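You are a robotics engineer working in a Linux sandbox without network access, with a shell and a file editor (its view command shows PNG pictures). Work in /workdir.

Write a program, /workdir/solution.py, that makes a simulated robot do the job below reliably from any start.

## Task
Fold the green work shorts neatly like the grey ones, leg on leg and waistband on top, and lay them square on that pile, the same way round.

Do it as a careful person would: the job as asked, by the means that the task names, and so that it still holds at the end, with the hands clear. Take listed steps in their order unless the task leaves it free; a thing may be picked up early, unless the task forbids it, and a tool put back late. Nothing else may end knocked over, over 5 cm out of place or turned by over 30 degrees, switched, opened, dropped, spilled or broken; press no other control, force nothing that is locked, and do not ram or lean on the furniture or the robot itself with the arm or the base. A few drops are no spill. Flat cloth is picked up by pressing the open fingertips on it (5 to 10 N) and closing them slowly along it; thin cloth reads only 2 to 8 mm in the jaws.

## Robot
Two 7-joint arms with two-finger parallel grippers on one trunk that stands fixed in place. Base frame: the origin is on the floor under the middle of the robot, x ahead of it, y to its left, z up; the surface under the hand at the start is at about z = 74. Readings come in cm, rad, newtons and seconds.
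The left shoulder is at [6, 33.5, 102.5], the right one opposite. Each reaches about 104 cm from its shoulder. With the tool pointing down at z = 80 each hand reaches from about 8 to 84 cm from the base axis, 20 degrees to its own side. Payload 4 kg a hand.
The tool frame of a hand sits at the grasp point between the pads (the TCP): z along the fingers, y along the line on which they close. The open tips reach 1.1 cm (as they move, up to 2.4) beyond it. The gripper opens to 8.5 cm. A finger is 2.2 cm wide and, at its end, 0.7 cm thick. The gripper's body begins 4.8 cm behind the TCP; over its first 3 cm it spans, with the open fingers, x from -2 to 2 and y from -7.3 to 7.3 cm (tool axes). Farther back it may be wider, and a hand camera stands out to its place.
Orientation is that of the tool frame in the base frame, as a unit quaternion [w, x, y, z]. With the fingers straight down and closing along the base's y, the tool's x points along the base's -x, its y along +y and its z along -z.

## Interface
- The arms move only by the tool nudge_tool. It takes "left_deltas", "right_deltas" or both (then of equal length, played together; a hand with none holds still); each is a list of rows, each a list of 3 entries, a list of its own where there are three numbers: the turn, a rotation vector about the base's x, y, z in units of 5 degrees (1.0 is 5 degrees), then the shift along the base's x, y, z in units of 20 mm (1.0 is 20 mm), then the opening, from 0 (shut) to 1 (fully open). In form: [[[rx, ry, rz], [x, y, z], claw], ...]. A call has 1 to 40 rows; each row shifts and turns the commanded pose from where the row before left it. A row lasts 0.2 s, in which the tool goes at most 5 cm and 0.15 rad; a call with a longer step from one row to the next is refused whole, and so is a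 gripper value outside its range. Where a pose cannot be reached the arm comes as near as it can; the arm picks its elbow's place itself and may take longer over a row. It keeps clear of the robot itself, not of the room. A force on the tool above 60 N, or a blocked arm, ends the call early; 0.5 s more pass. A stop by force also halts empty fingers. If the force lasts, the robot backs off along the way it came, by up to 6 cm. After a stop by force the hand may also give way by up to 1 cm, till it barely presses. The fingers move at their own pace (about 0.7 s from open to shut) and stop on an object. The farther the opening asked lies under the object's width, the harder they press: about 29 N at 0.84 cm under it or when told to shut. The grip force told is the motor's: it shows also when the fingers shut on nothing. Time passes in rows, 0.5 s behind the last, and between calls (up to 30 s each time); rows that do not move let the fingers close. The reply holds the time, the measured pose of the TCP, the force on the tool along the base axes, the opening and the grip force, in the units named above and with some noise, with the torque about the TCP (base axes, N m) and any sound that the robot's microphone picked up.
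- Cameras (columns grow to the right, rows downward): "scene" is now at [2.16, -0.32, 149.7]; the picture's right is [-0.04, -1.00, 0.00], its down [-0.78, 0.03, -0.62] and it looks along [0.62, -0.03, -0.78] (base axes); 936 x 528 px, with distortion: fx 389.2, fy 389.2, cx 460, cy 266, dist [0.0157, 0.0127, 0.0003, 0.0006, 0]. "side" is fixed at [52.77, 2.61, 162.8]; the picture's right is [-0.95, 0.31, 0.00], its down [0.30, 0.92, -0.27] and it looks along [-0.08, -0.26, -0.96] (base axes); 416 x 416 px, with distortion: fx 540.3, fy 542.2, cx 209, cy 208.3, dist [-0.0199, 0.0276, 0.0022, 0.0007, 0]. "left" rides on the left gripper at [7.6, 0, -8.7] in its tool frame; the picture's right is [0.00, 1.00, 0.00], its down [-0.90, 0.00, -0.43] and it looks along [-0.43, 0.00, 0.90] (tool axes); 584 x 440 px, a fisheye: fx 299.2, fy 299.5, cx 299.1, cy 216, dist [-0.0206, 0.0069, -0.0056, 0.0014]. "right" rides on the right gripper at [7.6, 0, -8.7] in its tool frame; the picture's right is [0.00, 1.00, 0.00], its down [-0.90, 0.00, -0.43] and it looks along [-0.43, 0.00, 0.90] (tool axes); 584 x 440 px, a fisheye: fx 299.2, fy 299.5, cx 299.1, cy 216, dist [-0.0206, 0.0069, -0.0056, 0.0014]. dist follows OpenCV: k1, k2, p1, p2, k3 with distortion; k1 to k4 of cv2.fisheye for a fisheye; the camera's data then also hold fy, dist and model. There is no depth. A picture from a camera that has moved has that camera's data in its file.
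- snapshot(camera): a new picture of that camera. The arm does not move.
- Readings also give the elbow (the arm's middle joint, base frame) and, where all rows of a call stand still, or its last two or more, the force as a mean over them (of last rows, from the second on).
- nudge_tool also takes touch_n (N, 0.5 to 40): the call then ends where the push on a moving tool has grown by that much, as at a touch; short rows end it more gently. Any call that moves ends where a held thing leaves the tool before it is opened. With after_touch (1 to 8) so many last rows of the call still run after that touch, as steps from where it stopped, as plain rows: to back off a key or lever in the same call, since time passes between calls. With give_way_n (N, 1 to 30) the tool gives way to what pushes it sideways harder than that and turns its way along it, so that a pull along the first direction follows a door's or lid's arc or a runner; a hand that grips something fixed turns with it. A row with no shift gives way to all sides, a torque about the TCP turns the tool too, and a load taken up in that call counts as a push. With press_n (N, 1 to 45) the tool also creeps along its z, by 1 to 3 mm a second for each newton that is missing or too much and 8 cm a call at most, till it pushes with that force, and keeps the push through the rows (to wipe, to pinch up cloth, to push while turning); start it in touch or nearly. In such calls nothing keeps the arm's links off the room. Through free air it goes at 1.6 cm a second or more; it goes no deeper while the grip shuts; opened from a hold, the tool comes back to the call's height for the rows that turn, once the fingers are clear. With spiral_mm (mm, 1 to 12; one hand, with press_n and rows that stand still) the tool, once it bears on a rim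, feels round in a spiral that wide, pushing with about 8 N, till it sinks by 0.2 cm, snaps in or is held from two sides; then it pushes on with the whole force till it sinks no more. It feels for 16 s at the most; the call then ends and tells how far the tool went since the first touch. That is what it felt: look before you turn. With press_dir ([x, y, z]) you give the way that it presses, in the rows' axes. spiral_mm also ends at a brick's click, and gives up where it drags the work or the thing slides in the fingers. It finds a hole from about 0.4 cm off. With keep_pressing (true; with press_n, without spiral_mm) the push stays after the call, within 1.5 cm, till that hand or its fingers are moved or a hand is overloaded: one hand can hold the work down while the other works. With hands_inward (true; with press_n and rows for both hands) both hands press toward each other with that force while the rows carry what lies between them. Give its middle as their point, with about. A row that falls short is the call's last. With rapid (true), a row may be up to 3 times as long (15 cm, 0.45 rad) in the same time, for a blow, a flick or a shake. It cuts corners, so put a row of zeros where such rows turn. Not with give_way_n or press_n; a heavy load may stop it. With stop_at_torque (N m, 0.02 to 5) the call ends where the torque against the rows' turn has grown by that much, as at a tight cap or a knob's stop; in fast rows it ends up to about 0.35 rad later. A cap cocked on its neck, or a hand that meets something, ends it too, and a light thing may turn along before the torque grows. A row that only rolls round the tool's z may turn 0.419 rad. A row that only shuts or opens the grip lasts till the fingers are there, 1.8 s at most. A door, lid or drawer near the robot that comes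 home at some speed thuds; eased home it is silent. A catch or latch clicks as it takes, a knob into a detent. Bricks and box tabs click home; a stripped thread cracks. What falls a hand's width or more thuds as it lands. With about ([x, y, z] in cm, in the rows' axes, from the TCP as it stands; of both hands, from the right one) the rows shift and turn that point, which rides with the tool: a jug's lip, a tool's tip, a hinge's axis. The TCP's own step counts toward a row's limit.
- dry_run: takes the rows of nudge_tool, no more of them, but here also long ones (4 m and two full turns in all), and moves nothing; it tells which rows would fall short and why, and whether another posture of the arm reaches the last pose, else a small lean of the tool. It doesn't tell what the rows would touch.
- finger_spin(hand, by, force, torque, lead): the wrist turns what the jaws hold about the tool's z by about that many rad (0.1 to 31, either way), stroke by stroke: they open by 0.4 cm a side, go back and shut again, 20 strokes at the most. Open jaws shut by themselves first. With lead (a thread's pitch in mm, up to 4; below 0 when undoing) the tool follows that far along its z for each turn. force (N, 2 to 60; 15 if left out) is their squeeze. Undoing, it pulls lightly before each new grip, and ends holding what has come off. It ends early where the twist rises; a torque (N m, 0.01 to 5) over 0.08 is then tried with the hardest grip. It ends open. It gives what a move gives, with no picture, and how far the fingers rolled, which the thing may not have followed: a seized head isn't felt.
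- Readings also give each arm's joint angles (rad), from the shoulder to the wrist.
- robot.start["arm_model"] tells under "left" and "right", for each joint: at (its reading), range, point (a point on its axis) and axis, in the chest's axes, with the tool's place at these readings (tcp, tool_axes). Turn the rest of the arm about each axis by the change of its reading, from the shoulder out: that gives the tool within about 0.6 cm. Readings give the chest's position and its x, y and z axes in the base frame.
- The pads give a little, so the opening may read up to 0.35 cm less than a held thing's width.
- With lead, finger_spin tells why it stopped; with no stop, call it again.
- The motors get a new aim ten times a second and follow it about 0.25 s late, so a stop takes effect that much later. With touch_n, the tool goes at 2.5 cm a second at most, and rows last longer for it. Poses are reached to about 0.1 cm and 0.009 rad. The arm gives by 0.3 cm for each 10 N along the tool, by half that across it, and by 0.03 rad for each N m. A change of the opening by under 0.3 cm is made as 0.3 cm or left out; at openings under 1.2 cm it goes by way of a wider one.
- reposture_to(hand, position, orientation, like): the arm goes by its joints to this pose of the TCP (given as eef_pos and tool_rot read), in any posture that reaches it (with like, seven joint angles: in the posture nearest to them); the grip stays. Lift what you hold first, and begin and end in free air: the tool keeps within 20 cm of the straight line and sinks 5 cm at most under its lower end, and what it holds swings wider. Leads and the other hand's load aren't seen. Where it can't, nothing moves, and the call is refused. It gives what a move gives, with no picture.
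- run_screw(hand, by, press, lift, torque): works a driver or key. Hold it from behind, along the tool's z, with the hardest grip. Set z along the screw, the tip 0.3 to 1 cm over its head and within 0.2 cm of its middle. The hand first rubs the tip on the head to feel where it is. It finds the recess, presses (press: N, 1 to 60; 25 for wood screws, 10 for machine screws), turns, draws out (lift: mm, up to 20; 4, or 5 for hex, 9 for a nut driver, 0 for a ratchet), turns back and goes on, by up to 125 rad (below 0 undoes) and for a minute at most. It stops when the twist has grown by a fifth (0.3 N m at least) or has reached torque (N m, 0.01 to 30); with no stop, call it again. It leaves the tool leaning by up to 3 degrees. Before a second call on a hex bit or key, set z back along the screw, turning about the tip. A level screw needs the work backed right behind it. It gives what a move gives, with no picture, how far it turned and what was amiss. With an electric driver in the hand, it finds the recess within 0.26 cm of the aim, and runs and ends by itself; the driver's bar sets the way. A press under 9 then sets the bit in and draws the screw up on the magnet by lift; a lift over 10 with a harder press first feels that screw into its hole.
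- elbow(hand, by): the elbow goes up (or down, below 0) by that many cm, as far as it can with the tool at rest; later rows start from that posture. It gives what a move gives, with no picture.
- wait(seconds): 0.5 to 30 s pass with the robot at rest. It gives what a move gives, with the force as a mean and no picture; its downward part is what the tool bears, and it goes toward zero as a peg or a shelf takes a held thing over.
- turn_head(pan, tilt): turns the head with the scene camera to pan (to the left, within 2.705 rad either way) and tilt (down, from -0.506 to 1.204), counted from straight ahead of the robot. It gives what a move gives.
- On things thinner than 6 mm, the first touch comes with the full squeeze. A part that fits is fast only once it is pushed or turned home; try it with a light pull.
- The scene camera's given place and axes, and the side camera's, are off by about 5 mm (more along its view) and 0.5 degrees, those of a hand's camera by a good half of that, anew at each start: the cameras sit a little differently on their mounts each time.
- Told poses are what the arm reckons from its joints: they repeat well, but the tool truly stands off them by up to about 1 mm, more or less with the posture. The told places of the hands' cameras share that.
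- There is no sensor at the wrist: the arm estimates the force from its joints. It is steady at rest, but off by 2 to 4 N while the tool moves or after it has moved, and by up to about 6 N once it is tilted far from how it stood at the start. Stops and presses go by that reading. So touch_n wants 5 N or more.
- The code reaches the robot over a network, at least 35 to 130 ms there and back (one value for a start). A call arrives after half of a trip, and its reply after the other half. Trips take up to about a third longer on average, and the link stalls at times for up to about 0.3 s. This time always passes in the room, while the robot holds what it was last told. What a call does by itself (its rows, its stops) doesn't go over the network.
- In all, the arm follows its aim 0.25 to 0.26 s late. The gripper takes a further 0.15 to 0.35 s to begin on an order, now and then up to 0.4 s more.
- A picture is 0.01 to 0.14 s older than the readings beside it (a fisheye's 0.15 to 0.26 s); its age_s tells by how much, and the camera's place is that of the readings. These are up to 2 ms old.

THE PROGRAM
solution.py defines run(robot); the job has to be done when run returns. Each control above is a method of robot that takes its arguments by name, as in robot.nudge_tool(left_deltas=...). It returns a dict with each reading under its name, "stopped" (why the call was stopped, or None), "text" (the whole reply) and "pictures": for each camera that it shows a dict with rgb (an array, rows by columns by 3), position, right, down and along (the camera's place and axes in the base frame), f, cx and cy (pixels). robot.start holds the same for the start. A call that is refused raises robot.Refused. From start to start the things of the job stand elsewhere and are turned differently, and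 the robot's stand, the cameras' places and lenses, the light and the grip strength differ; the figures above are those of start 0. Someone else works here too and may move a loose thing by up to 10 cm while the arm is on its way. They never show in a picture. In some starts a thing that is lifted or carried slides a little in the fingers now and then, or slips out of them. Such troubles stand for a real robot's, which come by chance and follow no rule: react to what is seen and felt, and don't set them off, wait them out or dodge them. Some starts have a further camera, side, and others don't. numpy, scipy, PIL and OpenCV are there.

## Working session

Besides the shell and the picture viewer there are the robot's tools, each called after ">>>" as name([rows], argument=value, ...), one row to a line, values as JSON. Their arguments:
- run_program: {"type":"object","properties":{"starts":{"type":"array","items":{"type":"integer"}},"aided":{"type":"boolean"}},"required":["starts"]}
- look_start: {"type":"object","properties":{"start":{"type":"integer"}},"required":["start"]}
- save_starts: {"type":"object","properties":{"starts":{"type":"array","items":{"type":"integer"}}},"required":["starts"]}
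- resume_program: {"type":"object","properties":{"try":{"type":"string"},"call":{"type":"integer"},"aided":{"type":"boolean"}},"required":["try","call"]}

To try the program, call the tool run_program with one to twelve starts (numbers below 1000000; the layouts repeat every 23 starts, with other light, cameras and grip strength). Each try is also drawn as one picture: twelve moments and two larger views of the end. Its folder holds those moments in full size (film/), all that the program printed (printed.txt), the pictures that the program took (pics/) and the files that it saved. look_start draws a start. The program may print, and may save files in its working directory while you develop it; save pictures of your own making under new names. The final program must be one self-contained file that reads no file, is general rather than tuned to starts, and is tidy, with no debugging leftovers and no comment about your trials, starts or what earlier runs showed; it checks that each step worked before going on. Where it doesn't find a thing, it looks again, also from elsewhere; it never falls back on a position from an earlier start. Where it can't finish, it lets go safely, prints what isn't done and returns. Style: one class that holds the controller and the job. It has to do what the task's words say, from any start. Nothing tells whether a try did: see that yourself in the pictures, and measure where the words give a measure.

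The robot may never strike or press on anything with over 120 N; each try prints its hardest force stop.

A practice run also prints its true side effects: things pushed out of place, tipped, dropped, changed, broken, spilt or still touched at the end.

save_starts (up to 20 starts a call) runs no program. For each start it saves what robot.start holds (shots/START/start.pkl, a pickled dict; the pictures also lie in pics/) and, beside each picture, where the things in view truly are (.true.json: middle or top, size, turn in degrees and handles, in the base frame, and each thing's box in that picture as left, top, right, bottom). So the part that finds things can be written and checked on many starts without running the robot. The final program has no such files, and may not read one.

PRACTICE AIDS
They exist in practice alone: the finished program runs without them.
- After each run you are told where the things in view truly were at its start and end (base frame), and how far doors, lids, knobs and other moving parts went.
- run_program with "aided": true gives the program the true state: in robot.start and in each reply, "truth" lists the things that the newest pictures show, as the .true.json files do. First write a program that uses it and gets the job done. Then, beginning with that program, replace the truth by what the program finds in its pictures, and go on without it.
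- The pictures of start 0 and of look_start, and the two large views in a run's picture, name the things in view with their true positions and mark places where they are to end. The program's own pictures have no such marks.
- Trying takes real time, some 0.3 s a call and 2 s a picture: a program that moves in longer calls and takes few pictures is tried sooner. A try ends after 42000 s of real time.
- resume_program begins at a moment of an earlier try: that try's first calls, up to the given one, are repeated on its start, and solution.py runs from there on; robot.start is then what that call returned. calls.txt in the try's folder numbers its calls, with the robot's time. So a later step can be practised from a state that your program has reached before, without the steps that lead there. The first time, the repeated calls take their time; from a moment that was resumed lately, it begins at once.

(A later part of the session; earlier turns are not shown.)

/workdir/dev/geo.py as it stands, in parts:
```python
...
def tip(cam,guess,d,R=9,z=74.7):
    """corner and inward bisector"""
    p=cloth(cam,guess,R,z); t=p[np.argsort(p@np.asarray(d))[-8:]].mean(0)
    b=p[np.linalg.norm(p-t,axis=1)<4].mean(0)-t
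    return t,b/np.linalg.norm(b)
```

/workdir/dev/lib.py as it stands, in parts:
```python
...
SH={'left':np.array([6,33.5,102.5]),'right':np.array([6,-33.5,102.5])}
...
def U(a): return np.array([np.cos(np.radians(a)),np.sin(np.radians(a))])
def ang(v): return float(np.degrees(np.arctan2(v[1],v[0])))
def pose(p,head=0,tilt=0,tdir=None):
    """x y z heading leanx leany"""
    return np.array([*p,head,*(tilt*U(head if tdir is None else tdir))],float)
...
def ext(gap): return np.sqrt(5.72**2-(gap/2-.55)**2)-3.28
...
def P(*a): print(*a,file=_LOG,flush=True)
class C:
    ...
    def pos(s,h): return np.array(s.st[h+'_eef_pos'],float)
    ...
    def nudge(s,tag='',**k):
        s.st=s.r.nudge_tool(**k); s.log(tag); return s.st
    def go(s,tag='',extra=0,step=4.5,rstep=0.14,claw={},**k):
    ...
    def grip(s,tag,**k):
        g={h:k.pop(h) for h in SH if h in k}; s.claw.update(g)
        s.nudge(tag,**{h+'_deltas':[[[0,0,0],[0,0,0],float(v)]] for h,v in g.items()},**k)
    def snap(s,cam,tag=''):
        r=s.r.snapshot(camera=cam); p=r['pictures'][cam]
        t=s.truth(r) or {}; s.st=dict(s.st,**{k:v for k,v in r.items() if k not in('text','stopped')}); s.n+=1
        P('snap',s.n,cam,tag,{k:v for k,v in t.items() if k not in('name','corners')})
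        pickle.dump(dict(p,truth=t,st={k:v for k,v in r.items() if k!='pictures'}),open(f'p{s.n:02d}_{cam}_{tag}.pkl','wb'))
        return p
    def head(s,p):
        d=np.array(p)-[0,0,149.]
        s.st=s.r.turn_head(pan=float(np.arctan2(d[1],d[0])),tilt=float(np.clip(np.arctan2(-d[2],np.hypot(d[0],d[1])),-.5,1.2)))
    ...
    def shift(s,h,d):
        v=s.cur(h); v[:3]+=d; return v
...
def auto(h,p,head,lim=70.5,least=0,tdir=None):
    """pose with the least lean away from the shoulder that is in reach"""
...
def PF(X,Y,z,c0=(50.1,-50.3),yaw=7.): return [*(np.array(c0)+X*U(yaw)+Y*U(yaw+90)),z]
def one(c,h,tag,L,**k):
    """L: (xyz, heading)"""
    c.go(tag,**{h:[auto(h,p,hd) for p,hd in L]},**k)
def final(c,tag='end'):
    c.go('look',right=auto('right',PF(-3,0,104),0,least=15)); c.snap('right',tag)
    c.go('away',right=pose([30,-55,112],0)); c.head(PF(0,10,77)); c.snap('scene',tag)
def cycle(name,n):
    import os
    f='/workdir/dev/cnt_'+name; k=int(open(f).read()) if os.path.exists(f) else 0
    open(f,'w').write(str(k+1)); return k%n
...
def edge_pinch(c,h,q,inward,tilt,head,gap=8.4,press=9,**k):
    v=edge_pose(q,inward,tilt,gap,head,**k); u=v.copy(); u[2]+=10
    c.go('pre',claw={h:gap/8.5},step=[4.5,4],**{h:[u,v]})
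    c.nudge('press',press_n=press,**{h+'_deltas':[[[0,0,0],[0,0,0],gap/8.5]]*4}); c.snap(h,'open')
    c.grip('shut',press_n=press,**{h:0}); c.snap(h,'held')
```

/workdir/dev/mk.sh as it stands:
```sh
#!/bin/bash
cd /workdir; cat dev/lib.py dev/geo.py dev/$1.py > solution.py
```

```bash
cd /workdir; for e in e13 e19 e20; do echo "#### $e"; cat dev/$e.py; done; cat dev/top.py; python dev/frames.py
```

```text
#### e13
def run(robot):
    c=C(robot); h='right'
    A=np.array([29.5,17.2])
    c.go('pre',left=pose([35,55,108],0),right=pose([*A,95],8))
    c.pinch(op=.6,z0=75,right=(A,8,0)); c.snap('right','held')
    one(c,h,'lift',[([32,14,85],8),([42,0,110],20),([50,-12,128],60),(PF(13,3.8,129),97)],extra=3)
    c.head(PF(10,0,100)); c.snap('scene','hang')
    one(c,h,'lay',[(PF(14,3.8,124),97),(PF(6,3.8,116),97),(PF(-8,3.8,106),97),(PF(-19,3.8,100),97)],step=3.5)
    c.head(PF(0,0,77)); c.snap('scene','laid')
    one(c,h,'fold',[(PF(-10,3.8,101),97),(PF(-1,3.8,98),97),(PF(7,3.8,90),97),(PF(11,3.8,82),97)],step=3.5); c.snap('scene','down')
    c.grip('open',right=.5); c.go('up',right=c.shift(h,[0,0,10]))
    final(c)
#### e19
def run(robot):
    c=C(robot); h='left'; d=U(-74.5); p0=np.array([37.5,12.3])-4*d
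    c.go('back',left=pose([*p0,83],15.5,9,-74.5),step=3)
    R=23
    L=[pose([*(p0+d*R*(1-np.cos(f))),79+15*np.sin(f)],15.5,t,-74.5) for f,t in zip(np.radians([40,65,90,115,140,160]),[5,0,0,-5,-10,-15])]
    L=[auto(h,v[:3],15.5) if np.linalg.norm(v[:2]-SH[h][:2])>62 else v for v in L]
    c.go('fold',left=L,step=3.5); c.snap('scene','mid'); c.snap('side','mid')
    c.go('fold',left=auto(h,[*(p0+d*2*R),79],15.5),step=3); c.snap('side','down')
    c.grip('open',left=.6); c.go('up',left=c.shift(h,[0,0,10])); c.snap(h,'up')
    c.go('away',left=PARK[h]); c.head([48,-15,74]); c.snap('scene','pack')
#### e20
def run(robot):
    c=C(robot); h='right'; n=U(-75); e=U(15)
    q=np.array([42.3,-8.0])
    c.go('look',right=pose([*(q-2*e),92],15),claw={h:1}); p=c.snap(h,'look')
    pts=cloth(p,q,7,76); pts=pts[np.abs((pts-q)@e)<1.2]; q=q+n*((pts-q)@n).min(); P('edge',q)
    edge_pinch(c,h,q,-75,15,15,clear=.3)
    one(c,h,'lift',[([*(q+3*n),84],15),([*(q+9*n),98],15),([50,-28,108],50),(PF(13,3,108),97)],extra=2,step=3.5)
    c.head(PF(10,0,90)); c.snap('scene','hang')
    one(c,h,'lay',[(PF(14,3,103),97),(PF(5,3,95),97),(PF(-4,3,87),97),(PF(-10,3,81.5),97)],step=3)
    c.snap('scene','down')
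    c.grip('open',right=.8); c.go('up',right=c.shift(h,[0,0,10]))
    final(c)
import sys,pickle,glob; sys.path.insert(0,'/workdir/dev')
from geo import *
# top.py cols res x0 x1 y0 y1 files(pkl)...   prefix 'r:' = raw picture
cols=int(sys.argv[1]); res=float(sys.argv[2]); x0,x1,y0,y1=map(float,sys.argv[3:7]); ims=[]
H,W=len(np.arange(x1,x0,-res)),len(np.arange(y1,y0,-res))
for f in sys.argv[7:]:
    raw=f.startswith('r:'); f=f[2:] if raw else f
    g=sorted(glob.glob(f))
    if not g: ims.append(np.zeros((H,W,3),np.uint8)); continue
    f=g[-1]; p=pickle.load(open(f,'rb')); t=p.get('truth') or {}
    if raw:
        im=p['rgb'][:,:,::-1].copy()
        if 'own_corners' in t:
            for k,u in enumerate(project(p,t['own_corners'])): cv2.circle(im,tuple(np.int32(u)),4,(0,0,255) if k<2 else (255,0,0),1)
        h,w=im.shape[:2]; ww=min(w,int(h*W/H)); im=cv2.resize(im[:,(w-ww)//2:(w+ww)//2],(W,H),interpolation=cv2.INTER_AREA)
    else:
        im=ortho(p,x0,x1,y0,y1,74.5,res)[:,:,::-1].copy()
        for k,c in enumerate(t.get('own_corners',[])): cv2.circle(im,(int((y1-c[1])/res),int((x1-c[0])/res)),4,(0,0,255) if k<2 else (255,0,0),1)
    im=np.clip(im*(150/max(60,np.percentile(im,75))),0,255).astype(np.uint8)
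    cv2.putText(im,f.replace('runs/','').replace('.pkl','').replace('start',''),(3,12),0,.42,(0,0,255),1); ims.append(im)
while len(ims)%cols: ims.append(ims[0]*0)
cv2.imwrite('/workdir/out/a.png',np.vstack([np.hstack(ims[i:i+cols]) for i in range(0,len(ims),cols)]))
0 tableyaw 6.0 pile [ 64.  -49.4] dR 60.0 dL 101.0 heap in table [-1.  40.1] ang -68 robot [-58.5  55.8] heap dR dL 58.0 68.0
1 tableyaw -1.2 pile [ 50.2 -59.5] dR 51.0 dL 103.0 heap in table [ 7.1 40.1] ang -77 robot [-51.4  58.4] heap dR dL 54.0 74.0
2 tableyaw -3.3 pile [ 41.9 -68.7] dR 50.0 dL 108.0 heap in table [ 2.3 48.2] ang -98 robot [-45.8  66.2] heap dR dL 43.0 68.0
3 tableyaw 3.0 pile [ 58.1 -47.3] dR 54.0 dL 96.0 heap in table [ 2.6 45.9] ang -74 robot [-55.6  50.2] heap dR dL 61.0 63.0
4 tableyaw 9.2 pile [ 55.6 -37.1] dR 50.0 dL 86.0 heap in table [ 2.6 46.3] ang -66 robot [-49.   45.4] heap dR dL 62.0 51.0
5 tableyaw 32.5 pile [89.6 -1.7] dR 89.0 dL 91.0 heap in table [-1.6 48.6] ang -89 robot [-74.7  49.5] heap dR dL 91.0 56.0
6 tableyaw -11.6 pile [ 53.4 -44.6] dR 49.0 dL 91.0 heap in table [-0.  46.5] ang -68 robot [-61.3  33. ] heap dR dL 66.0 65.0
7 tableyaw 9.5 pile [ 65.  -45.4] dR 60.0 dL 99.0 heap in table [ 5.6 43.8] ang -90 robot [-56.7  55.5] heap dR dL 66.0 67.0
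8 tableyaw -9.5 pile [ 43.3 -81. ] dR 60.0 dL 120.0 heap in table [ 7.8 47. ] ang -81 robot [-56.   72.8] heap dR dL 53.0 87.0
9 tableyaw 12.7 pile [ 65.3 -44.6] dR 60.0 dL 98.0 heap in table [ 2.2 48.5] ang -67 robot [-53.9  57.8] heap dR dL 63.0 59.0
10 tableyaw 12.0 pile [ 68.8 -56.9] dR 67.0 dL 110.0 heap in table [-3.7 47.5] ang -68 robot [-55.5  70. ] heap dR dL 54.0 67.0
11 tableyaw 6.0 pile [ 50.1 -50.3] dR 47.0 dL 95.0 heap in table [-0.7 48.5] ang -74 robot [-44.6  55.3] heap dR dL 49.0 52.0
12 tableyaw 8.7 pile [ 65.  -45.5] dR 60.0 dL 99.0 heap in table [ 0.3 49.8] ang -67 robot [-57.4  54.8] heap dR dL 64.0 60.0
13 tableyaw 4.5 pile [ 54.  -41.4] dR 49.0 dL 89.0 heap in table [-0.4 46.7] ang -84 robot [-50.6  45.5] heap dR dL 58.0 52.0
14 tableyaw -1.4 pile [ 41.8 -59.6] dR 44.0 dL 100.0 heap in table [-1.  49.4] ang -77 robot [-43.2  58.6] heap dR dL 43.0 57.0
15 tableyaw -3.7 pile [ 51.2 -44.8] dR 47.0 dL 90.0 heap in table [ 2.5 48.2] ang -87 robot [-54.   41.4] heap dR dL 63.0 59.0
16 tableyaw -0.2 pile [ 42.9 -38.6] dR 37.0 dL 81.0 heap in table [ 3.3 49.6] ang -57 robot [-43.   38.4] heap dR dL 60.0 46.0
17 tableyaw -9.5 pile [ 47.3 -47.3] dR 44.0 dL 91.0 heap in table [-3.2 47.2] ang -51 robot [-54.5  38.8] heap dR dL 57.0 57.0
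18 tableyaw 35.1 pile [ 85.4 -12.4] dR 82.0 dL 92.0 heap in table [ 4.9 47.6] ang -77 robot [-62.7  59.2] heap dR dL 84.0 56.0
19 tableyaw -14.0 pile [ 38.1 -73.6] dR 51.0 dL 112.0 heap in table [ 1.4 49.9] ang -82 robot [-54.8  62.2] heap dR dL 46.0 75.0
20 tableyaw -5.8 pile [ 49.9 -64.9] dR 54.0 dL 108.0 heap in table [ 7.6 44.9] ang -90 robot [-56.2  59.6] heap dR dL 57.0 78.0
21 tableyaw -14.0 pile [ 40.5 -68.2] dR 49.0 dL 107.0 heap in table [ 8.5 46.1] ang -72 robot [-55.7  56.4] heap dR dL 54.0 80.0
22 tableyaw -2.9 pile [ 48.1 -72.1] dR 57.0 dL 114.0 heap in table [ 3.5 50.4] ang -90 robot [-51.7  69.5] heap dR dL 50.0 73.0
```

View /workdir/start0/pics/000_scene.png

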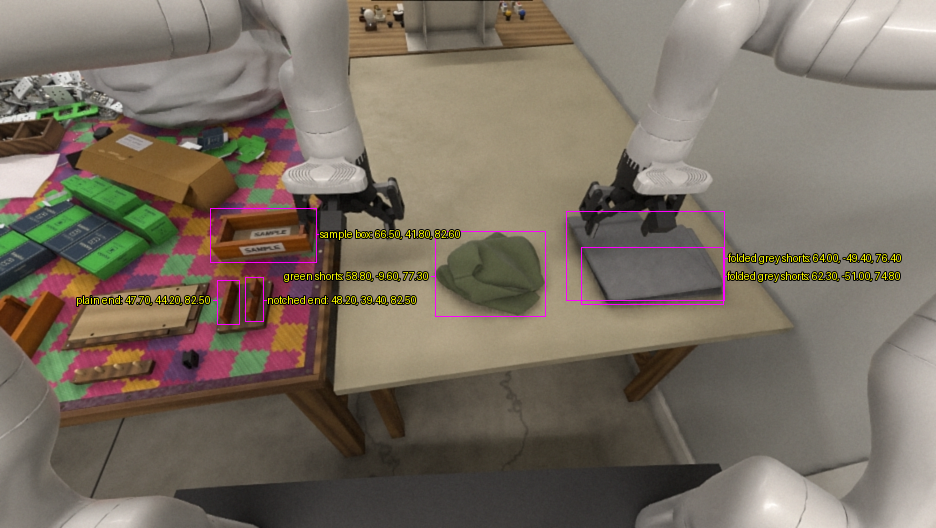

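```bash
cd /workdir; ls runs/027_start126 runs/028_start126 runs/021_start126 runs/019_start126; cat shots/0/*.true.json | head -c 3000; ls shots/0
```

```text
runs/019_start126:
calls.txt
film
film.png
log.txt
p01_left_near.pkl
p02_right_near.pkl
p03_scene_flat.pkl
p04_left_far.pkl
p05_right_far.pkl
pics
printed.txt
solution.py

runs/021_start126:
calls.txt
film
film.png
log.txt
p01_left_s0.pkl
p02_left_s1.pkl
p03_scene_swept.pkl
pics
printed.txt
solution.py

runs/027_start126:
calls.txt
film
film.png
log.txt
p01_scene_mid.pkl
p02_side_mid.pkl
p03_side_down.pkl
p04_left_up.pkl
p05_scene_pack.pkl
pics
printed.txt
solution.py

runs/028_start126:
calls.txt
film
film.png
log.txt
p01_right_look.pkl
p02_right_open.pkl
p03_right_held.pkl
p04_scene_hang.pkl
p05_scene_down.pkl
p06_right_end.pkl
p07_scene_end.pkl
pics
printed.txt
solution.py
pics
start.pklcat: 'shots/0/*.true.json': No such file or directory
```

```bash
cd /workdir; python dev/top.py 3 0.16 15 85 -70 25 runs/019*/p03* runs/021*/p03* runs/027*/p05* r:runs/028*/p04* runs/028*/p07* r:runs/028*/p06*; cat shots/0/pics/*scene*.true.json | head -c 2500
```

```text
{"time_s": 0.0, "things": [{"name": "green shorts", "centre": [58.8, -9.6, 77.3], "corners": [[72.1, -12.6, 75.0], [59.8, 3.2, 74.2], [47.2, -15.4, 74.3], [62.2, -22.7, 74.8]], "top_z": 86.1, "own_corners": [[53.9, -9.7, 74.1], [57.1, -21.0, 74.1], [68.1, -19.9, 74.4], [67.2, -4.8, 74.3]], "lies_open": 0.19, "neck": [62.6, -16.6, 74.1], "box": [435, 231, 545, 316]}, {"name": "notched end", "centre": [48.2, 39.4, 82.5], "size": [0.8, 8.5, 4.2], "yaw": -84.0, "tilt": 0, "foot_top_z": [80.4, 84.6], "box": [245, 277, 263, 321]}, {"name": "folded grey shorts", "centre": [64.0, -49.4, 76.4], "size": [31.7, 27.8, 1.6], "yaw": -83.0, "tilt": 0, "foot_top_z": [75.6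, 77.2], "box": [566, 211, 724, 300]}, {"name": "folded grey shorts", "centre": [62.3, -51.0, 74.8], "size": [31.7, 27.8, 1.6], "yaw": -85.0, "tilt": 0, "foot_top_z": [73.7, 75.8], "box": [581, 247, 723, 304]}, {"name": "plain end", "centre": [47.7, 44.2, 82.5], "size": [0.8, 8.5, 4.2], "yaw": -84.0, "tilt": 0, "foot_top_z": [80.4, 84.6], "box": [217, 280, 239, 324]}, {"name": "sample box", "centre": [66.5, 41.8, 82.6], "size": [20.0, 10.0, 5.2], "yaw": -84.0, "tilt": 0, "foot_top_z": [80.0, 85.2], "box": [210, 208, 316, 262]}]}
```

View /workdir/out/a.png

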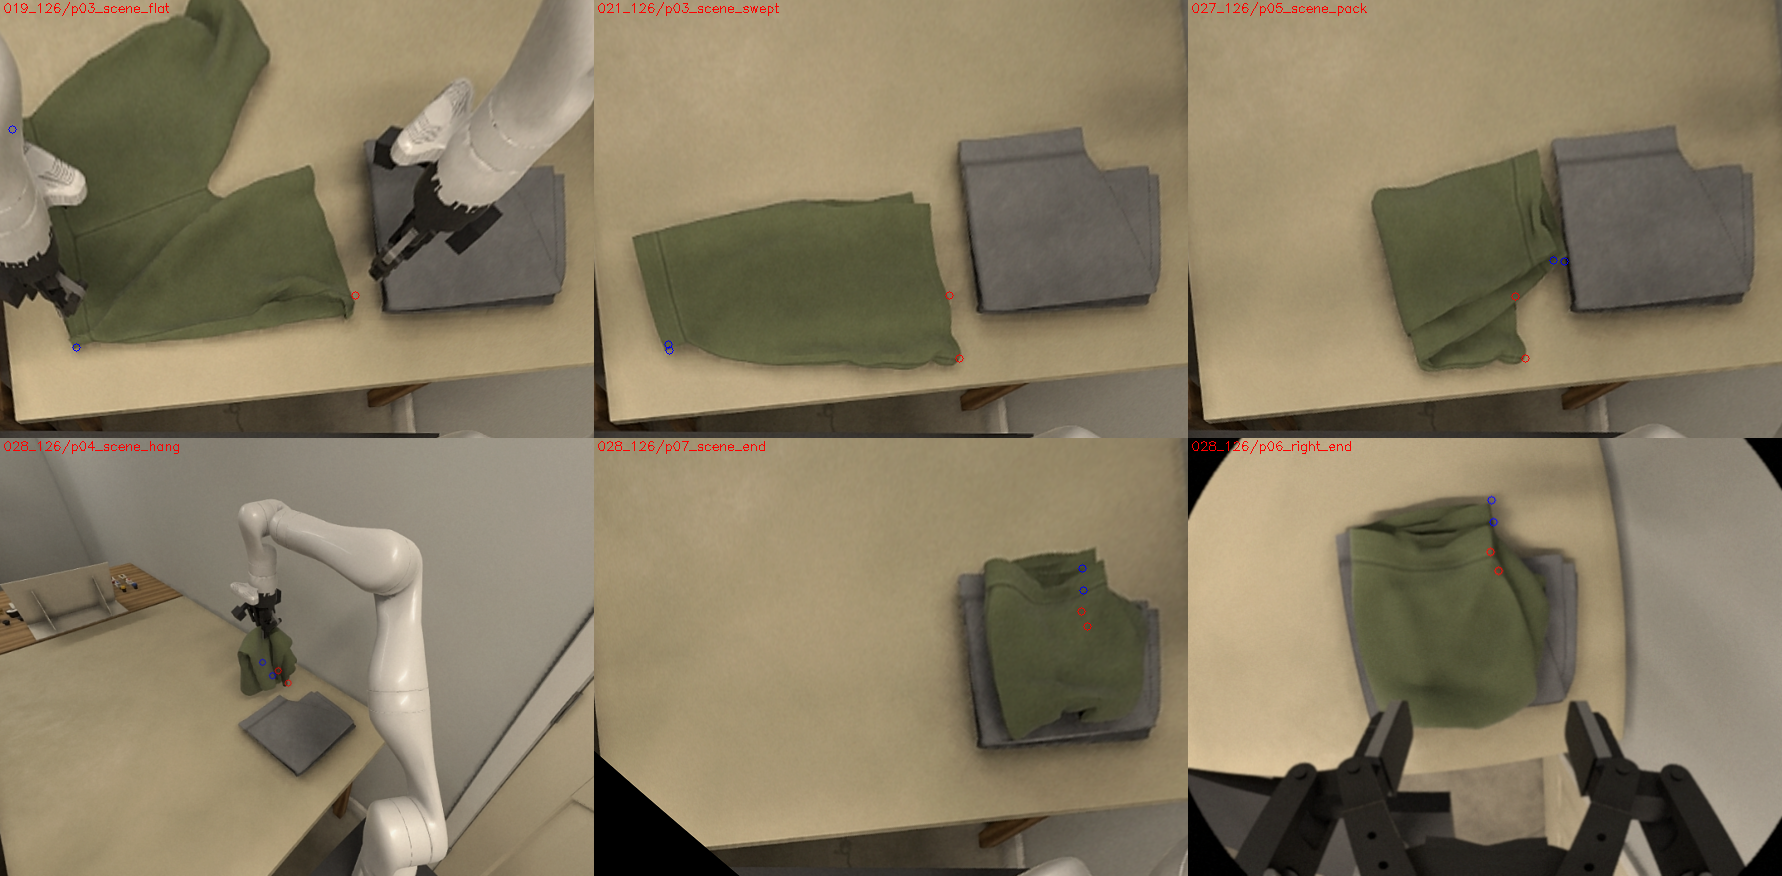

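```bash
cd /workdir; cat dev/e18.py; cat runs/025_start126/log.txt | cut -c1-260; cat runs/027_start126/log.txt | cut -c1-400 | tail -8; cat runs/021_start126/log.txt | tail -1
```

```text
def run(robot):
    c=C(robot); v=cycle('e18',2); h='left'
    edge_pinch(c,h,np.array([28.8,13.4])+8*U(15.5),-74.5,[9,18][v],15.5,clear=.5)
    c.go('lift',left=c.shift(h,[0,0,9]),extra=1); c.snap(h,'lift'); c.snap('scene','lift')
[pre] t=113.4 real=16 | l [37.5, 12.2, 76.1] F[-1.3, 0.0, 0.0] gap 8.51 | r [42.0, -50.0, 107.9] F[0.5, 0.0, -0.3] gap 8.51 
[press] t=114.8 real=27 | l [37.5, 12.3, 75.7] F[-0.7, 3.4, 9.4] gap 8.57 | r [42.0, -50.0, 107.9] F[0.6, 0.0, -0.3] gap 8.51 
snap 1 left open {'centre': [40.4, -7.5, 74.8], 'top_z': 77.4, 'own_corners': [[37.8, -31.8, 74.6], [27.6, -33.5, 75.3], [29.0, 13.0, 76.3], [29.9, 13.1, 75.0]], 'lies_open': 0.48, 'neck': [46.6, 18.2, 75.6]}
[shut] t=117.8 real=70 | l [37.7, 11.9, 76.7] F[1.0, -2.7, 11.7] gap 1.08 | r [42.0, -50.0, 107.9] F[-0.2, -0.2, -0.1] gap 8.51 
snap 2 left held {'centre': [40.4, -7.6, 74.8], 'top_z': 77.5, 'own_corners': [[37.8, -31.8, 74.6], [27.7, -33.5, 75.3], [30.0, 13.5, 76.0], [31.1, 13.3, 75.0]], 'lies_open': 0.47, 'neck': [45.7, 18.0, 75.6]}
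[lift] t=119.2 real=89 | l [37.5, 12.3, 85.2] F[-0.9, -1.1, 0.3] gap 1.04 | r [42.0, -50.0, 107.9] F[-0.4, -0.2, -0.4] gap 8.51 
snap 3 left lift {'centre': [40.0, -5.8, 76.6], 'top_z': 85.4, 'own_corners': [[37.7, -30.1, 74.6], [28.0, -31.6, 75.5], [29.8, 13.5, 83.7], [30.9, 13.7, 82.3]], 'lies_open': 0.44, 'neck': [42.1, 18.6, 80.0]}
snap 4 scene lift {'centre': [40.0, -5.8, 76.6], 'top_z': 85.4, 'own_corners': [[37.7, -30.1, 74.6], [28.0, -31.6, 75.5], [29.8, 13.5, 83.7], [30.9, 13.7, 82.3]], 'lies_open': 0.44, 'neck': [41.4, 18.3, 79.6]}
snap 2 side mid {'centre': [43.7, -18.3, 76.7], 'top_z': 85.5, 'own_corners': [[37.5, -27.4, 74.6], [27.7, -29.0, 75.4], [40.8, -25.7, 84.0], [42.0, -24.9, 83.0]], 'lies_open': 0.24, 'neck': [50.3, -19.3, 83.6]}
[fold] t=126.3 real=67 | l [48.7, -28.3, 79.1] F[-1.2, 1.1, 1.5] gap 1.04 | r [42.0, -50.0, 107.9] F[-0.2, -0.3, -0.3] gap 8.51 
snap 3 side down {'centre': [43.8, -18.6, 75.6], 'top_z': 81.9, 'own_corners': [[37.5, -27.4, 74.4], [27.7, -29.0, 75.4], [41.1, -27.5, 79.3], [43.0, -26.2, 79.0]], 'lies_open': 0.26, 'neck': [51.8, -21.7, 80.8]}
[open] t=128.6 real=92 | l [48.7, -28.2, 79.1] F[0.0, 0.7, 2.9] gap 5.17 | r [42.0, -50.0, 107.9] F[-0.3, -0.2, -0.2] gap 8.51 
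[up] t=129.8 real=94 | l [48.7, -28.2, 89.1] F[-0.3, 0.3, 1.4] gap 5.17 | r [42.0, -50.0, 107.9] F[-0.3, -0.3, -0.3] gap 8.51 
snap 4 left up {'centre': [44.1, -19.0, 75.4], 'top_z': 78.3, 'own_corners': [[37.5, -27.4, 74.5], [27.7, -29.0, 75.4], [43.1, -35.2, 76.9], [43.3, -33.4, 77.3]], 'lies_open': 0.3, 'neck': [59.9, -30.4, 76.6]}
[away] t=134.8 real=101 | l [40.0, 41.9, 107.9] F[-1.1, -0.3, 0.5] gap 5.17 | r [42.0, -50.0, 107.9] F[0.1, 0.5, 0.2] gap 8.51 
snap 5 scene pack {'centre': [44.1, -19.0, 75.4], 'top_z': 78.3, 'own_corners': [[37.5, -27.4, 74.5], [27.7, -29.0, 75.4], [43.1, -35.2, 76.9], [43.3, -33.4, 77.3]], 'lies_open': 0.3, 'neck': [59.9, -30.4, 76.6]}
snap 3 scene swept {'centre': [40.4, -7.5, 74.8], 'top_z': 77.4, 'own_corners': [[37.8, -31.8, 74.6], [27.6, -33.5, 75.3], [29.0, 13.0, 76.3], [29.9, 13.1, 75.0]], 'lies_open': 0.48, 'neck': [46.6, 18.2, 75.6]}
```

```bash
cd /workdir; cat > dev/e21.py <<'E'
def run(robot):
    c=C(robot); h='right'; v=cycle('e21',2)
    c.go('pre',left=pose([35,55,108],0),right=pose([35,5,100],15.5))
    edge_pinch(c,h,np.array([28.8,13.4])+[7,9][v]*U(15.5),-74.5,9,15.5,clear=.5)
    p=c.pos(h); Y=[4.5,6.5][v]
    one(c,h,'lift',[(p+[0,0,6],15.5),([39,4,100],15.5),([44,-14,118],25),([50,-28,128],60),(PF(14,Y,128),97)],extra=3)
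    c.head(PF(10,0,100)); c.snap('scene','hang')
    one(c,h,'lay',[(PF(15,Y,123),97),(PF(7,Y,117),97),(PF(-8,Y,106),97),(PF(-19,Y,99),97)],step=3)
    c.head(PF(0,0,77)); c.snap('scene','laid')
    one(c,h,'fold',[(PF(-12,Y,100),97),(PF(-4,Y,97),97),(PF(3,Y,90),97),(PF(7,Y,82),97)],step=3); c.snap('scene','down')
    c.grip('open',right=.6); c.go('up',right=c.shift(h,[0,0,10]))
    final(c)
E
bash dev/mk.sh e21
```

```text
(no output)
```

>>> resume_program(try="021_start126", call=58, aided=true)

```text
start 126: the program ran to its end; ended at 147 s after 21 calls; force stops 0; side effects: none; picture: runs/029_start126/film.png
truly, at the start (base frame, cm): green shorts middle [44.3, -2.2, 77.3], its own corners (two of the hem, then the upper outer ends) [[39.4, -1.7, 74.1], [41.4, -13.4, 74.1], [52.4, -13.4, 74.4], [53.1, 1.7, 74.3]], the middle of its top edge [47.3, -9.5, 74.1], 19% lying open; folded grey shorts middle [50.1, -50.3, 76.4], turned -83.0 degrees; folded grey shorts middle [48.4, -52.0, 74.8], turned -85.0 degrees; notched end middle [34.3, 38.5, 82.5], turned -84.0 degrees; sample box middle [52.6, 40.9, 82.6], turned -84.0 degrees; plain end middle [33.8, 43.3, 82.5], turned -84.0 degrees
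truly, at the end (base frame, cm): green shorts middle [51.7, -46.3, 79.0], its own corners (two of the hem, then the upper outer ends) [[58.8, -51.1, 77.5], [66.7, -51.2, 79.6], [61.6, -50.5, 82.7], [58.2, -48.9, 83.7]], the middle of its top edge [52.2, -47.8, 82.7], 23% lying open; plywood back middle [33.3, 61.4, 81.1], turned -84.0 degrees; plain end middle [33.8, 43.3, 82.5], turned -84.0 degrees; notched end middle [34.3, 38.5, 82.5], turned -84.0 degrees; sample box middle [52.6, 40.9, 82.6], turned -84.0 degrees; four-switch carton middle [48.5, 72.8, 81.5], turned 60.0 degrees; three-socket carton middle [56.2, 67.7, 82.9], turned -122.0 degrees; folded grey shorts middle [50.1, -50.3, 76.4], turned -83.0 degrees; folded grey shorts middle [48.4, -52.0, 74.8], turned -85.0 degrees
```

```bash
cd /workdir; R=runs/029_start126; cut -c1-250 $R/log.txt; python dev/top.py 3 0.14 20 85 -80 -10 r:$R/p02* r:$R/p03* r:$R/p04* r:$R/p05* r:$R/p06* $R/p07*
```

```text
[pre] t=112.9 real=2 | l [35.0, 55.0, 108.0] F[-0.4, 0.3, 1.1] gap 8.51 | r [34.9, 5.1, 99.9] F[-0.5, 0.1, -1.9] gap 8.51 
[pre] t=114.9 real=5 | l [34.9, 55.0, 108.0] F[-0.8, -0.5, 0.8] gap 8.51 | r [36.6, 11.9, 76.1] F[-0.4, 1.4, 0.6] gap 8.51 
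[press] t=116.3 real=12 | l [34.9, 55.0, 108.0] F[-0.9, -0.3, 0.8] gap 8.51 | r [36.5, 12.0, 75.6] F[-2.2, 1.7, 7.4] gap 8.6 
snap 1 right open {'centre': [40.4, -7.5, 74.8], 'top_z': 77.4, 'own_corners': [[37.8, -31.8, 74.6], [27.6, -33.5, 75.3], [29.0, 13.0, 76.3], [29.9, 13.1, 75.0]], 'lies_open': 0.48, 'neck': [46.6, 18.2, 75.6]}
[shut] t=120.6 real=50 | l [34.9, 55.0, 108.0] F[-0.7, 0.4, 0.8] gap 8.51 | r [36.7, 11.8, 76.7] F[-0.5, -4.2, 9.7] gap 1.01 
snap 2 right held {'centre': [40.4, -7.5, 74.8], 'top_z': 77.6, 'own_corners': [[37.8, -31.8, 74.6], [27.9, -33.5, 75.4], [30.2, 13.4, 76.4], [31.3, 13.4, 75.4]], 'lies_open': 0.47, 'neck': [45.9, 18.1, 75.4]}
[lift] t=126.9 real=93 | l [34.9, 55.0, 108.0] F[-0.8, 1.1, 1.1] gap 8.51 | r [63.2, -44.0, 127.3] F[-2.5, 1.1, -3.2] gap 0.79 
snap 3 scene hang {'centre': [65.5, -45.7, 104.8], 'top_z': 127.9, 'own_corners': [[61.6, -52.6, 79.0], [71.0, -51.2, 81.7], [60.9, -50.1, 127.5], [60.2, -48.3, 125.7]], 'lies_open': 0.1, 'neck': [57.0, -42.2, 120.3]}
[lay] t=133.0 real=135 | l [34.9, 55.0, 108.0] F[-0.8, 1.6, 0.2] gap 8.51 | r [30.6, -48.1, 99.1] F[0.9, -0.1, -2.1] gap 0.76 
snap 4 scene laid {'centre': [44.3, -47.1, 83.9], 'top_z': 99.4, 'own_corners': [[58.8, -51.1, 77.5], [66.7, -51.3, 79.4], [29.9, -54.9, 99.0], [28.7, -54.2, 97.3]], 'lies_open': 0.32, 'neck': [23.1, -45.9, 93.1]}
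[fold] t=137.7 real=172 | l [34.9, 55.0, 108.0] F[-0.6, 1.3, -0.2] gap 8.51 | r [56.5, -45.0, 82.1] F[-2.0, 0.4, -0.8] gap 0.79 
snap 5 scene down {'centre': [51.5, -46.3, 79.0], 'top_z': 85.2, 'own_corners': [[58.8, -51.1, 77.5], [66.7, -51.2, 79.7], [54.7, -50.2, 84.3], [53.5, -48.5, 82.9]], 'lies_open': 0.23, 'neck': [51.7, -46.1, 84.0]}
[open] t=139.4 real=187 | l [34.9, 55.0, 108.0] F[-0.7, 1.4, -0.1] gap 8.51 | r [56.5, -45.0, 82.0] F[-0.8, -0.2, -0.9] gap 5.17 
[up] t=140.8 real=196 | l [34.9, 55.0, 108.0] F[-1.0, 1.2, 0.0] gap 8.51 | r [56.5, -45.0, 92.1] F[-1.5, 1.3, 0.1] gap 5.17 
[look] t=144.2 real=202 | l [34.9, 55.0, 108.0] F[-0.7, 0.8, 0.2] gap 8.51 | r [47.1, -50.6, 103.9] F[-1.2, 1.3, -1.1] gap 5.17 
snap 6 right end {'centre': [51.7, -46.3, 79.0], 'top_z': 84.3, 'own_corners': [[58.8, -51.1, 77.5], [66.7, -51.2, 79.6], [61.6, -50.5, 82.7], [58.2, -48.9, 83.7]], 'lies_open': 0.23, 'neck': [52.2, -47.8, 82.7]}
[away] t=146.0 real=204 | l [34.9, 55.0, 108.0] F[-0.1, 1.1, 0.2] gap 8.51 | r [30.0, -55.0, 112.1] F[-1.2, 0.9, -0.3] gap 5.17 
snap 7 scene end {'centre': [51.7, -46.3, 79.0], 'top_z': 84.3, 'own_corners': [[58.8, -51.1, 77.5], [66.7, -51.2, 79.6], [61.6, -50.5, 82.7], [58.2, -48.9, 83.7]], 'lies_open': 0.23, 'neck': [52.2, -47.8, 82.7]}
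```

View /workdir/out/a.png

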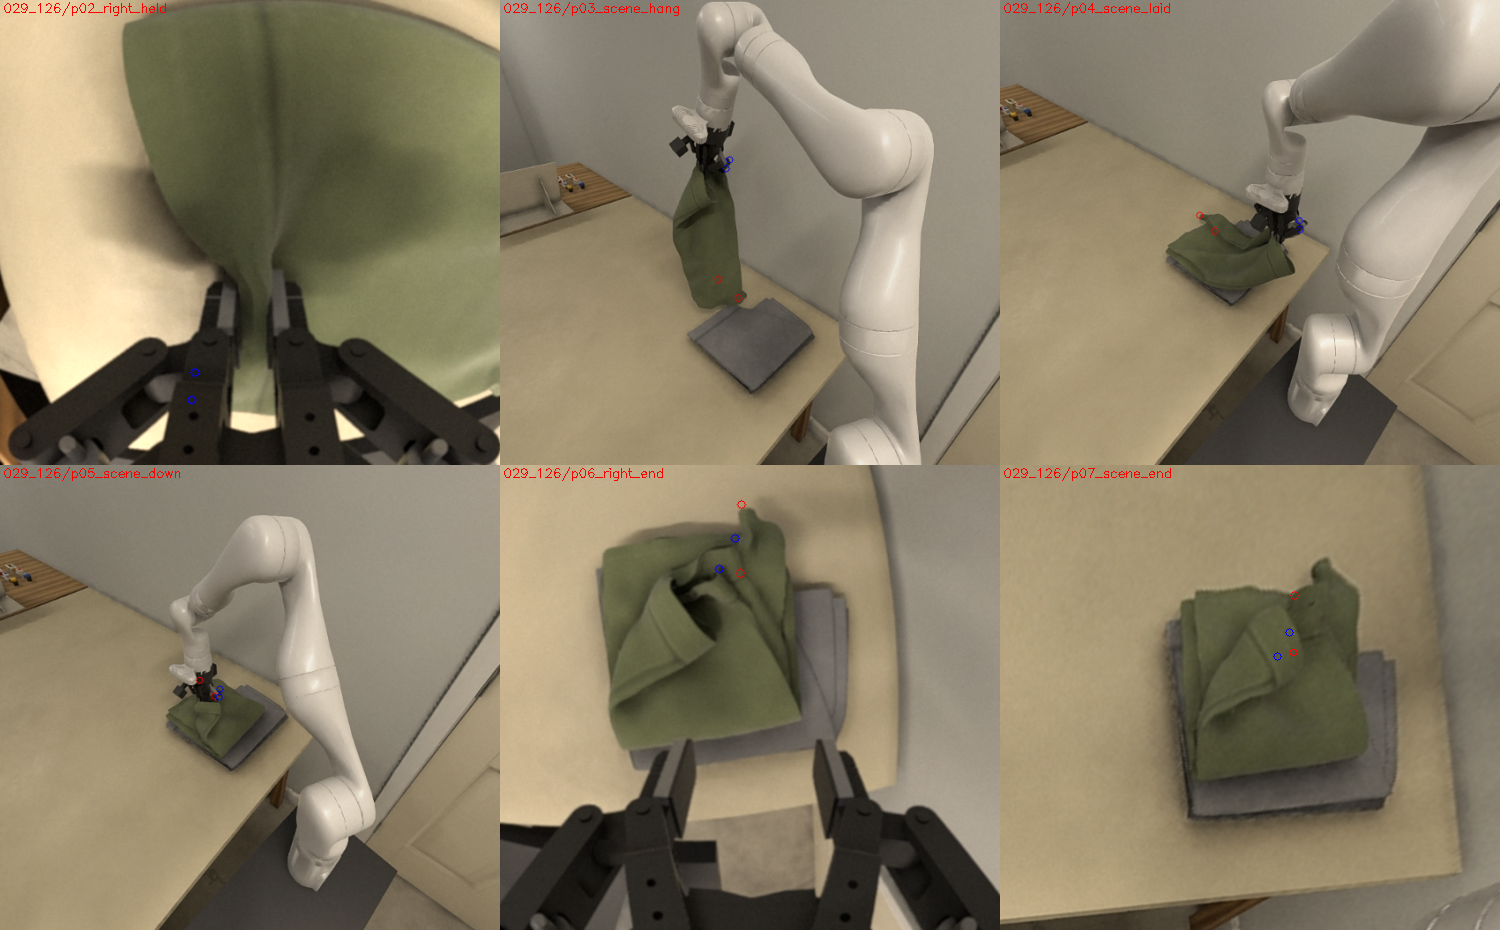

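```bash
cd /workdir; cat dev/e17.py; cat dev/e16.py; tail -1 runs/027_start126/calls.txt; grep -n "" runs/027_start126/calls.txt | tail -5 | cut -c1-200
```

```text
def run(robot):
    c=C(robot); v=cycle('e17',3); h='left'
    T=np.array([28.8,13.4]); 
    if v==0:
        p=T+2.4*U(-29.5); c.go('pre',left=pose([*p,90],-29.5),claw={h:1})
        c.go('down',left=pose([*p,74.2+ext(8.5)],-29.5),step=4); c.snap(h,'open')
        c.nudge('press',press_n=7,left_deltas=[[[0,0,0],[0,0,0],1]]*3)
        c.grip('shut',press_n=7,left=0)
    else:
        tilt={1:12,2:28}[v]; gap=7; e=U(15.5); n=U(-74.5)
        # outer fingertip on the table, 0.8 cm outside the waist edge
        q=T+9*e-1.0*n; s,co=np.sin(np.radians(tilt)),np.cos(np.radians(tilt))
        p=q+n*(gap/2*co-ext(gap)*s); z=74.15+ext(gap)*co+(gap/2+.7)*s
        c.go('pre',left=pose([*p,90],15.5,tilt,-74.5),claw={h:gap/8.5})
        c.go('down',left=pose([*p,z],15.5,tilt,-74.5),step=4); c.snap(h,'open')
        rows=[];g0=gap
        for g in np.linspace(gap,0,11)[1:]:
            dz=(ext(g)-ext(g0))*co+(g-g0)/2*s; dn=-(ext(g)-ext(g0))*s; g0=g
            rows.append([[0,0,0],[*(n*dn/2),dz/2],g/8.5])
        c.claw[h]=0; c.nudge('shut',left_deltas=rows+[[[0,0,0],[0,0,0],0]]*3)
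    c.snap(h,'held')
    c.go('lift',left=c.shift(h,[0,0,9]),extra=1); c.snap(h,'lift'); c.snap('scene','lift')
def run(robot):
    c=C(robot)
    z=75.9+ext(8.5)
    c.go('down',claw={'left':1,'right':1},left=[pose([42,3,90],5),pose([42,3,z],5)],right=[pose([43,-22,90],5),pose([43,-22,z],5)],step=[4.5,3])
    c.snap('left','s0')
    c.go('sweep',left=pose([33,2,z],5),right=pose([34,-22.5,z],5),step=2); c.snap('left','s1')
    c.go('sweep',left=[pose([26,1,z],5),pose([26,1,z+10],5)],right=[pose([28,-23,z],5),auto('right',[30,-23,z+10],5)],step=[2,4])
    c.go('away',**{h:PARK[h] for h in SH}); c.head([45,0,74]); c.snap('scene','swept')
78 136.2 s snapshot
74:74 129.8 s nudge_tool
75:75 130.0 s snapshot
76:76 134.8 s nudge_tool
77:77 136.1 s turn_head
78:78 136.2 s snapshot
```

```bash
cd /workdir; cat >> dev/lib.py <<'E'
def straddle(c,press=7,inside=2.4,**k):
    """hand=(tip xy, inward bisector deg, heading)"""
    g={h:pose([*(np.array(t)[:2]+inside*U(b)),74.25+ext(8.5)],hd) for h,(t,b,hd) in k.items()}
    c.go('pre',claw={h:1 for h in g},step=[4.5,4],**{h:[v+[0,0,9,0,0,0],v] for h,v in g.items()})
    for h in g: c.snap(h,'open')
    c.nudge('press',press_n=press,**{h+'_deltas':[[[0,0,0],[0,0,0],1]]*3 for h in g})
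    c.grip('shut',press_n=press,**{h:0 for h in g})
    for h in g: c.snap(h,'held')
E
cat > dev/e22.py <<'E'
def run(robot):
    c=C(robot)
    a=np.array([53.,-5.]); b=np.array([26.,-12.3])
    c.go('look',left=pose([*(a+[2,3]),92],-120),right=pose([*(b+[0,0]),92],-30),claw={'left':1,'right':1})
    pl=c.snap('left','look'); pr=c.snap('right','look')
    a,_=tip(pl,a,U(60),z=75); b,_=tip(pr,b,U(150),z=75); P('ab',a,b)
    straddle(c,left=(a,-120,-120),right=(b,-30,-30))
    A,B=c.pos('left'),c.pos('right'); M=(A+B)[:2]/2; w=np.linalg.norm((A-B)[:2])/2; a0=ang(A-B)
    def bar(m,z,a): return ([*(np.array(m)[:2]+w*U(a)),z],[*(np.array(m)[:2]-w*U(a)),z])
    def run_(tag,L,**k):
        c.go(tag,left=[auto('left',bar(*q)[0],-120+q[2]-a0) for q in L],right=[auto('right',bar(*q)[1],-30+q[2]-a0) for q in L],**k)
    run_('lift',[(M,83,a0),(M+6*U(-75),97,a0),(M+14*U(-75),108,a0)],step=3.5); c.snap('scene','lift')
    run_('turn',[([48,-28,0],108,a0+27),([55,-36,0],108,a0+54),(PF(14,2,0),108,97)],step=3.5); c.head(PF(10,0,90)); c.snap('scene','hang')
    run_('lay',[(PF(14,2,0),104,97),(PF(5,2,0),95,97),(PF(-4,2,0),87,97),(PF(-11.5,2,0),80.5,97)],step=3); c.snap('scene','down')
    c.grip('open',left=.7,right=.7); c.go('up',**{h:c.shift(h,[0,0,10]) for h in SH})
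    c.go('away',left=pose([40,20,108],0))
    final(c)
E
bash dev/mk.sh e22
```

```text
(no output)
```

>>> resume_program(try="027_start126", call=78, aided=true)

```text
start 126: the program ran to its end; ended at 175 s after 25 calls; force stops 0; side effects: none; picture: runs/030_start126/film.png
truly, at the start (base frame, cm): green shorts middle [44.3, -2.2, 77.3], its own corners (two of the hem, then the upper outer ends) [[39.4, -1.7, 74.1], [41.4, -13.4, 74.1], [52.4, -13.4, 74.4], [53.1, 1.7, 74.3]], the middle of its top edge [47.3, -9.5, 74.1], 19% lying open; folded grey shorts middle [50.1, -50.3, 76.4], turned -83.0 degrees; folded grey shorts middle [48.4, -52.0, 74.8], turned -85.0 degrees; notched end middle [34.3, 38.5, 82.5], turned -84.0 degrees; sample box middle [52.6, 40.9, 82.6], turned -84.0 degrees; plain end middle [33.8, 43.3, 82.5], turned -84.0 degrees
truly, at the end (base frame, cm): green shorts middle [48.4, -45.2, 78.9], its own corners (two of the hem, then the upper outer ends) [[57.0, -45.9, 77.7], [52.6, -65.7, 78.4], [64.9, -47.6, 77.8], [62.6, -46.6, 79.3]], the middle of its top edge [59.1, -30.5, 75.5], 29% lying open; notched end middle [34.3, 38.5, 82.5], turned -84.0 degrees; plain end middle [33.8, 43.3, 82.5], turned -84.0 degrees; sample box middle [52.6, 40.9, 82.6], turned -84.0 degrees; folded grey shorts middle [50.1, -50.3, 76.4], turned -83.0 degrees; folded grey shorts middle [48.4, -52.0, 74.8], turned -85.0 degrees
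```

```bash
cd /workdir; R=runs/030_start126; cut -c1-250 $R/log.txt; python dev/top.py 4 0.15 20 85 -80 -10 r:$R/p03* r:$R/p04* r:$R/p05* r:$R/p06* r:$R/p08* r:$R/p09* r:$R/p10* $R/p11*
```

```text
[look] t=140.7 real=3 | l [55.0, -2.0, 92.0] F[0.3, 0.5, 0.0] gap 8.51 | r [26.0, -12.3, 92.0] F[-1.2, 0.5, -0.3] gap 8.51 
snap 1 left look {'centre': [44.1, -19.0, 75.4], 'top_z': 78.3, 'own_corners': [[37.5, -27.4, 74.5], [27.7, -29.0, 75.4], [43.1, -35.2, 76.9], [43.3, -33.4, 77.3]], 'lies_open': 0.3, 'neck': [59.9, -30.4, 76.6]}
snap 2 right look {'centre': [44.1, -19.0, 75.4], 'top_z': 78.3, 'own_corners': [[37.5, -27.4, 74.5], [27.7, -29.0, 75.4], [43.1, -35.2, 76.9], [43.3, -33.4, 77.3]], 'lies_open': 0.3, 'neck': [59.9, -30.4, 76.6]}
ab [53.35625 -5.0375 ] [ 25.925  -12.3375]
[pre] t=142.8 real=9 | l [52.1, -7.2, 75.4] F[-1.0, 0.6, -0.7] gap 8.51 | r [28.0, -13.6, 75.3] F[-0.7, 0.5, 2.3] gap 8.51 
snap 3 left open {'centre': [44.1, -19.0, 75.4], 'top_z': 78.3, 'own_corners': [[37.5, -27.4, 74.4], [27.7, -29.0, 75.5], [43.1, -35.2, 76.9], [43.3, -33.4, 77.3]], 'lies_open': 0.3, 'neck': [59.9, -30.4, 76.5]}
snap 4 right open {'centre': [44.1, -19.0, 75.4], 'top_z': 78.3, 'own_corners': [[37.5, -27.4, 74.4], [27.7, -29.0, 75.5], [43.1, -35.2, 76.9], [43.3, -33.4, 77.3]], 'lies_open': 0.3, 'neck': [59.9, -30.4, 76.5]}
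[press] t=144.3 real=19 | l [52.1, -7.1, 75.1] F[-2.8, 2.0, 8.7] gap 8.57 | r [28.0, -13.6, 75.2] F[-0.8, -0.1, 5.1] gap 8.57 
[shut] t=149.9 real=62 | l [52.1, -7.1, 76.4] F[-2.3, 0.6, 7.1] gap 0.85 | r [28.0, -13.5, 76.6] F[-1.3, 0.4, 7.4] gap 0.43 
snap 5 left held {'centre': [44.5, -19.0, 75.5], 'top_z': 79.8, 'own_corners': [[37.2, -27.1, 74.5], [26.1, -26.1, 75.6], [43.1, -35.1, 76.9], [43.4, -33.2, 77.4]], 'lies_open': 0.28, 'neck': [59.9, -30.2, 76.7]}
snap 6 right held {'centre': [44.5, -19.0, 75.5], 'top_z': 79.8, 'own_corners': [[37.2, -27.1, 74.5], [26.1, -26.1, 75.6], [43.1, -35.1, 76.9], [43.4, -33.2, 77.4]], 'lies_open': 0.28, 'neck': [59.9, -30.2, 76.7]}
[lift] t=153.0 real=87 | l [55.7, -20.6, 107.5] F[-1.0, -0.1, -0.2] gap 0.76 | r [31.6, -27.1, 107.7] F[0.1, 0.2, -2.6] gap 0.43 
snap 7 scene lift {'centre': [47.4, -25.9, 98.0], 'top_z': 109.9, 'own_corners': [[42.6, -24.1, 84.1], [28.8, -33.0, 95.1], [43.7, -29.1, 82.9], [46.2, -32.4, 87.0]], 'lies_open': 0.12, 'neck': [61.1, -27.3, 87.9]}
[turn] t=157.0 real=120 | l [62.2, -34.3, 108.0] F[-0.4, -2.1, 0.6] gap 0.72 | r [65.3, -59.0, 107.9] F[-0.7, 0.8, -1.7] gap 0.43 
snap 8 scene hang {'centre': [65.9, -42.8, 98.9], 'top_z': 110.9, 'own_corners': [[62.5, -44.6, 85.2], [72.6, -60.4, 95.6], [69.7, -46.6, 83.6], [71.9, -44.8, 87.8]], 'lies_open': 0.12, 'neck': [66.8, -29.8, 87.9]}
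[lay] t=162.3 real=171 | l [36.9, -37.3, 80.6] F[1.0, -0.4, 1.3] gap 0.68 | r [40.0, -62.0, 80.6] F[1.5, 0.2, 0.7] gap 0.43 
snap 9 scene down {'centre': [48.3, -45.2, 79.0], 'top_z': 83.5, 'own_corners': [[57.0, -45.9, 77.8], [52.6, -65.6, 78.7], [64.9, -47.6, 77.8], [62.5, -46.6, 79.4]], 'lies_open': 0.28, 'neck': [59.1, -30.4, 75.7]}
[open] t=164.1 real=189 | l [36.8, -37.4, 80.6] F[-0.7, -0.3, 1.6] gap 5.99 | r [39.9, -62.0, 80.6] F[0.8, -0.3, 0.5] gap 5.99 
[up] t=165.6 real=200 | l [36.9, -37.4, 90.6] F[-0.4, 1.0, 2.2] gap 5.99 | r [39.9, -62.0, 90.6] F[-0.9, 0.0, -1.5] gap 5.99 
[away] t=169.8 real=204 | l [40.0, 20.0, 108.0] F[-0.2, 0.6, 0.1] gap 5.99 | r [39.9, -62.0, 90.6] F[-0.7, 0.0, -1.1] gap 5.99 
[look] t=172.1 real=207 | l [40.0, 20.0, 108.0] F[-0.7, -0.3, 0.0] gap 5.99 | r [47.2, -50.7, 104.0] F[-0.4, 0.4, 0.2] gap 5.99 
snap 10 right end {'centre': [48.4, -45.2, 78.9], 'top_z': 82.8, 'own_corners': [[57.0, -45.9, 77.7], [52.6, -65.7, 78.4], [64.9, -47.6, 77.8], [62.6, -46.6, 79.3]], 'lies_open': 0.29, 'neck': [59.1, -30.5, 75.5]}
[away] t=174.0 real=210 | l [40.0, 20.0, 108.0] F[-0.7, 0.0, 1.4] gap 5.99 | r [29.9, -54.9, 112.0] F[-0.5, 1.3, -1.4] gap 5.99 
snap 11 scene end {'centre': [48.4, -45.2, 78.9], 'top_z': 82.8, 'own_corners': [[57.0, -45.9, 77.7], [52.6, -65.7, 78.4], [64.9, -47.6, 77.8], [62.6, -46.6, 79.3]], 'lies_open': 0.29, 'neck': [59.1, -30.5, 75.5]}
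```

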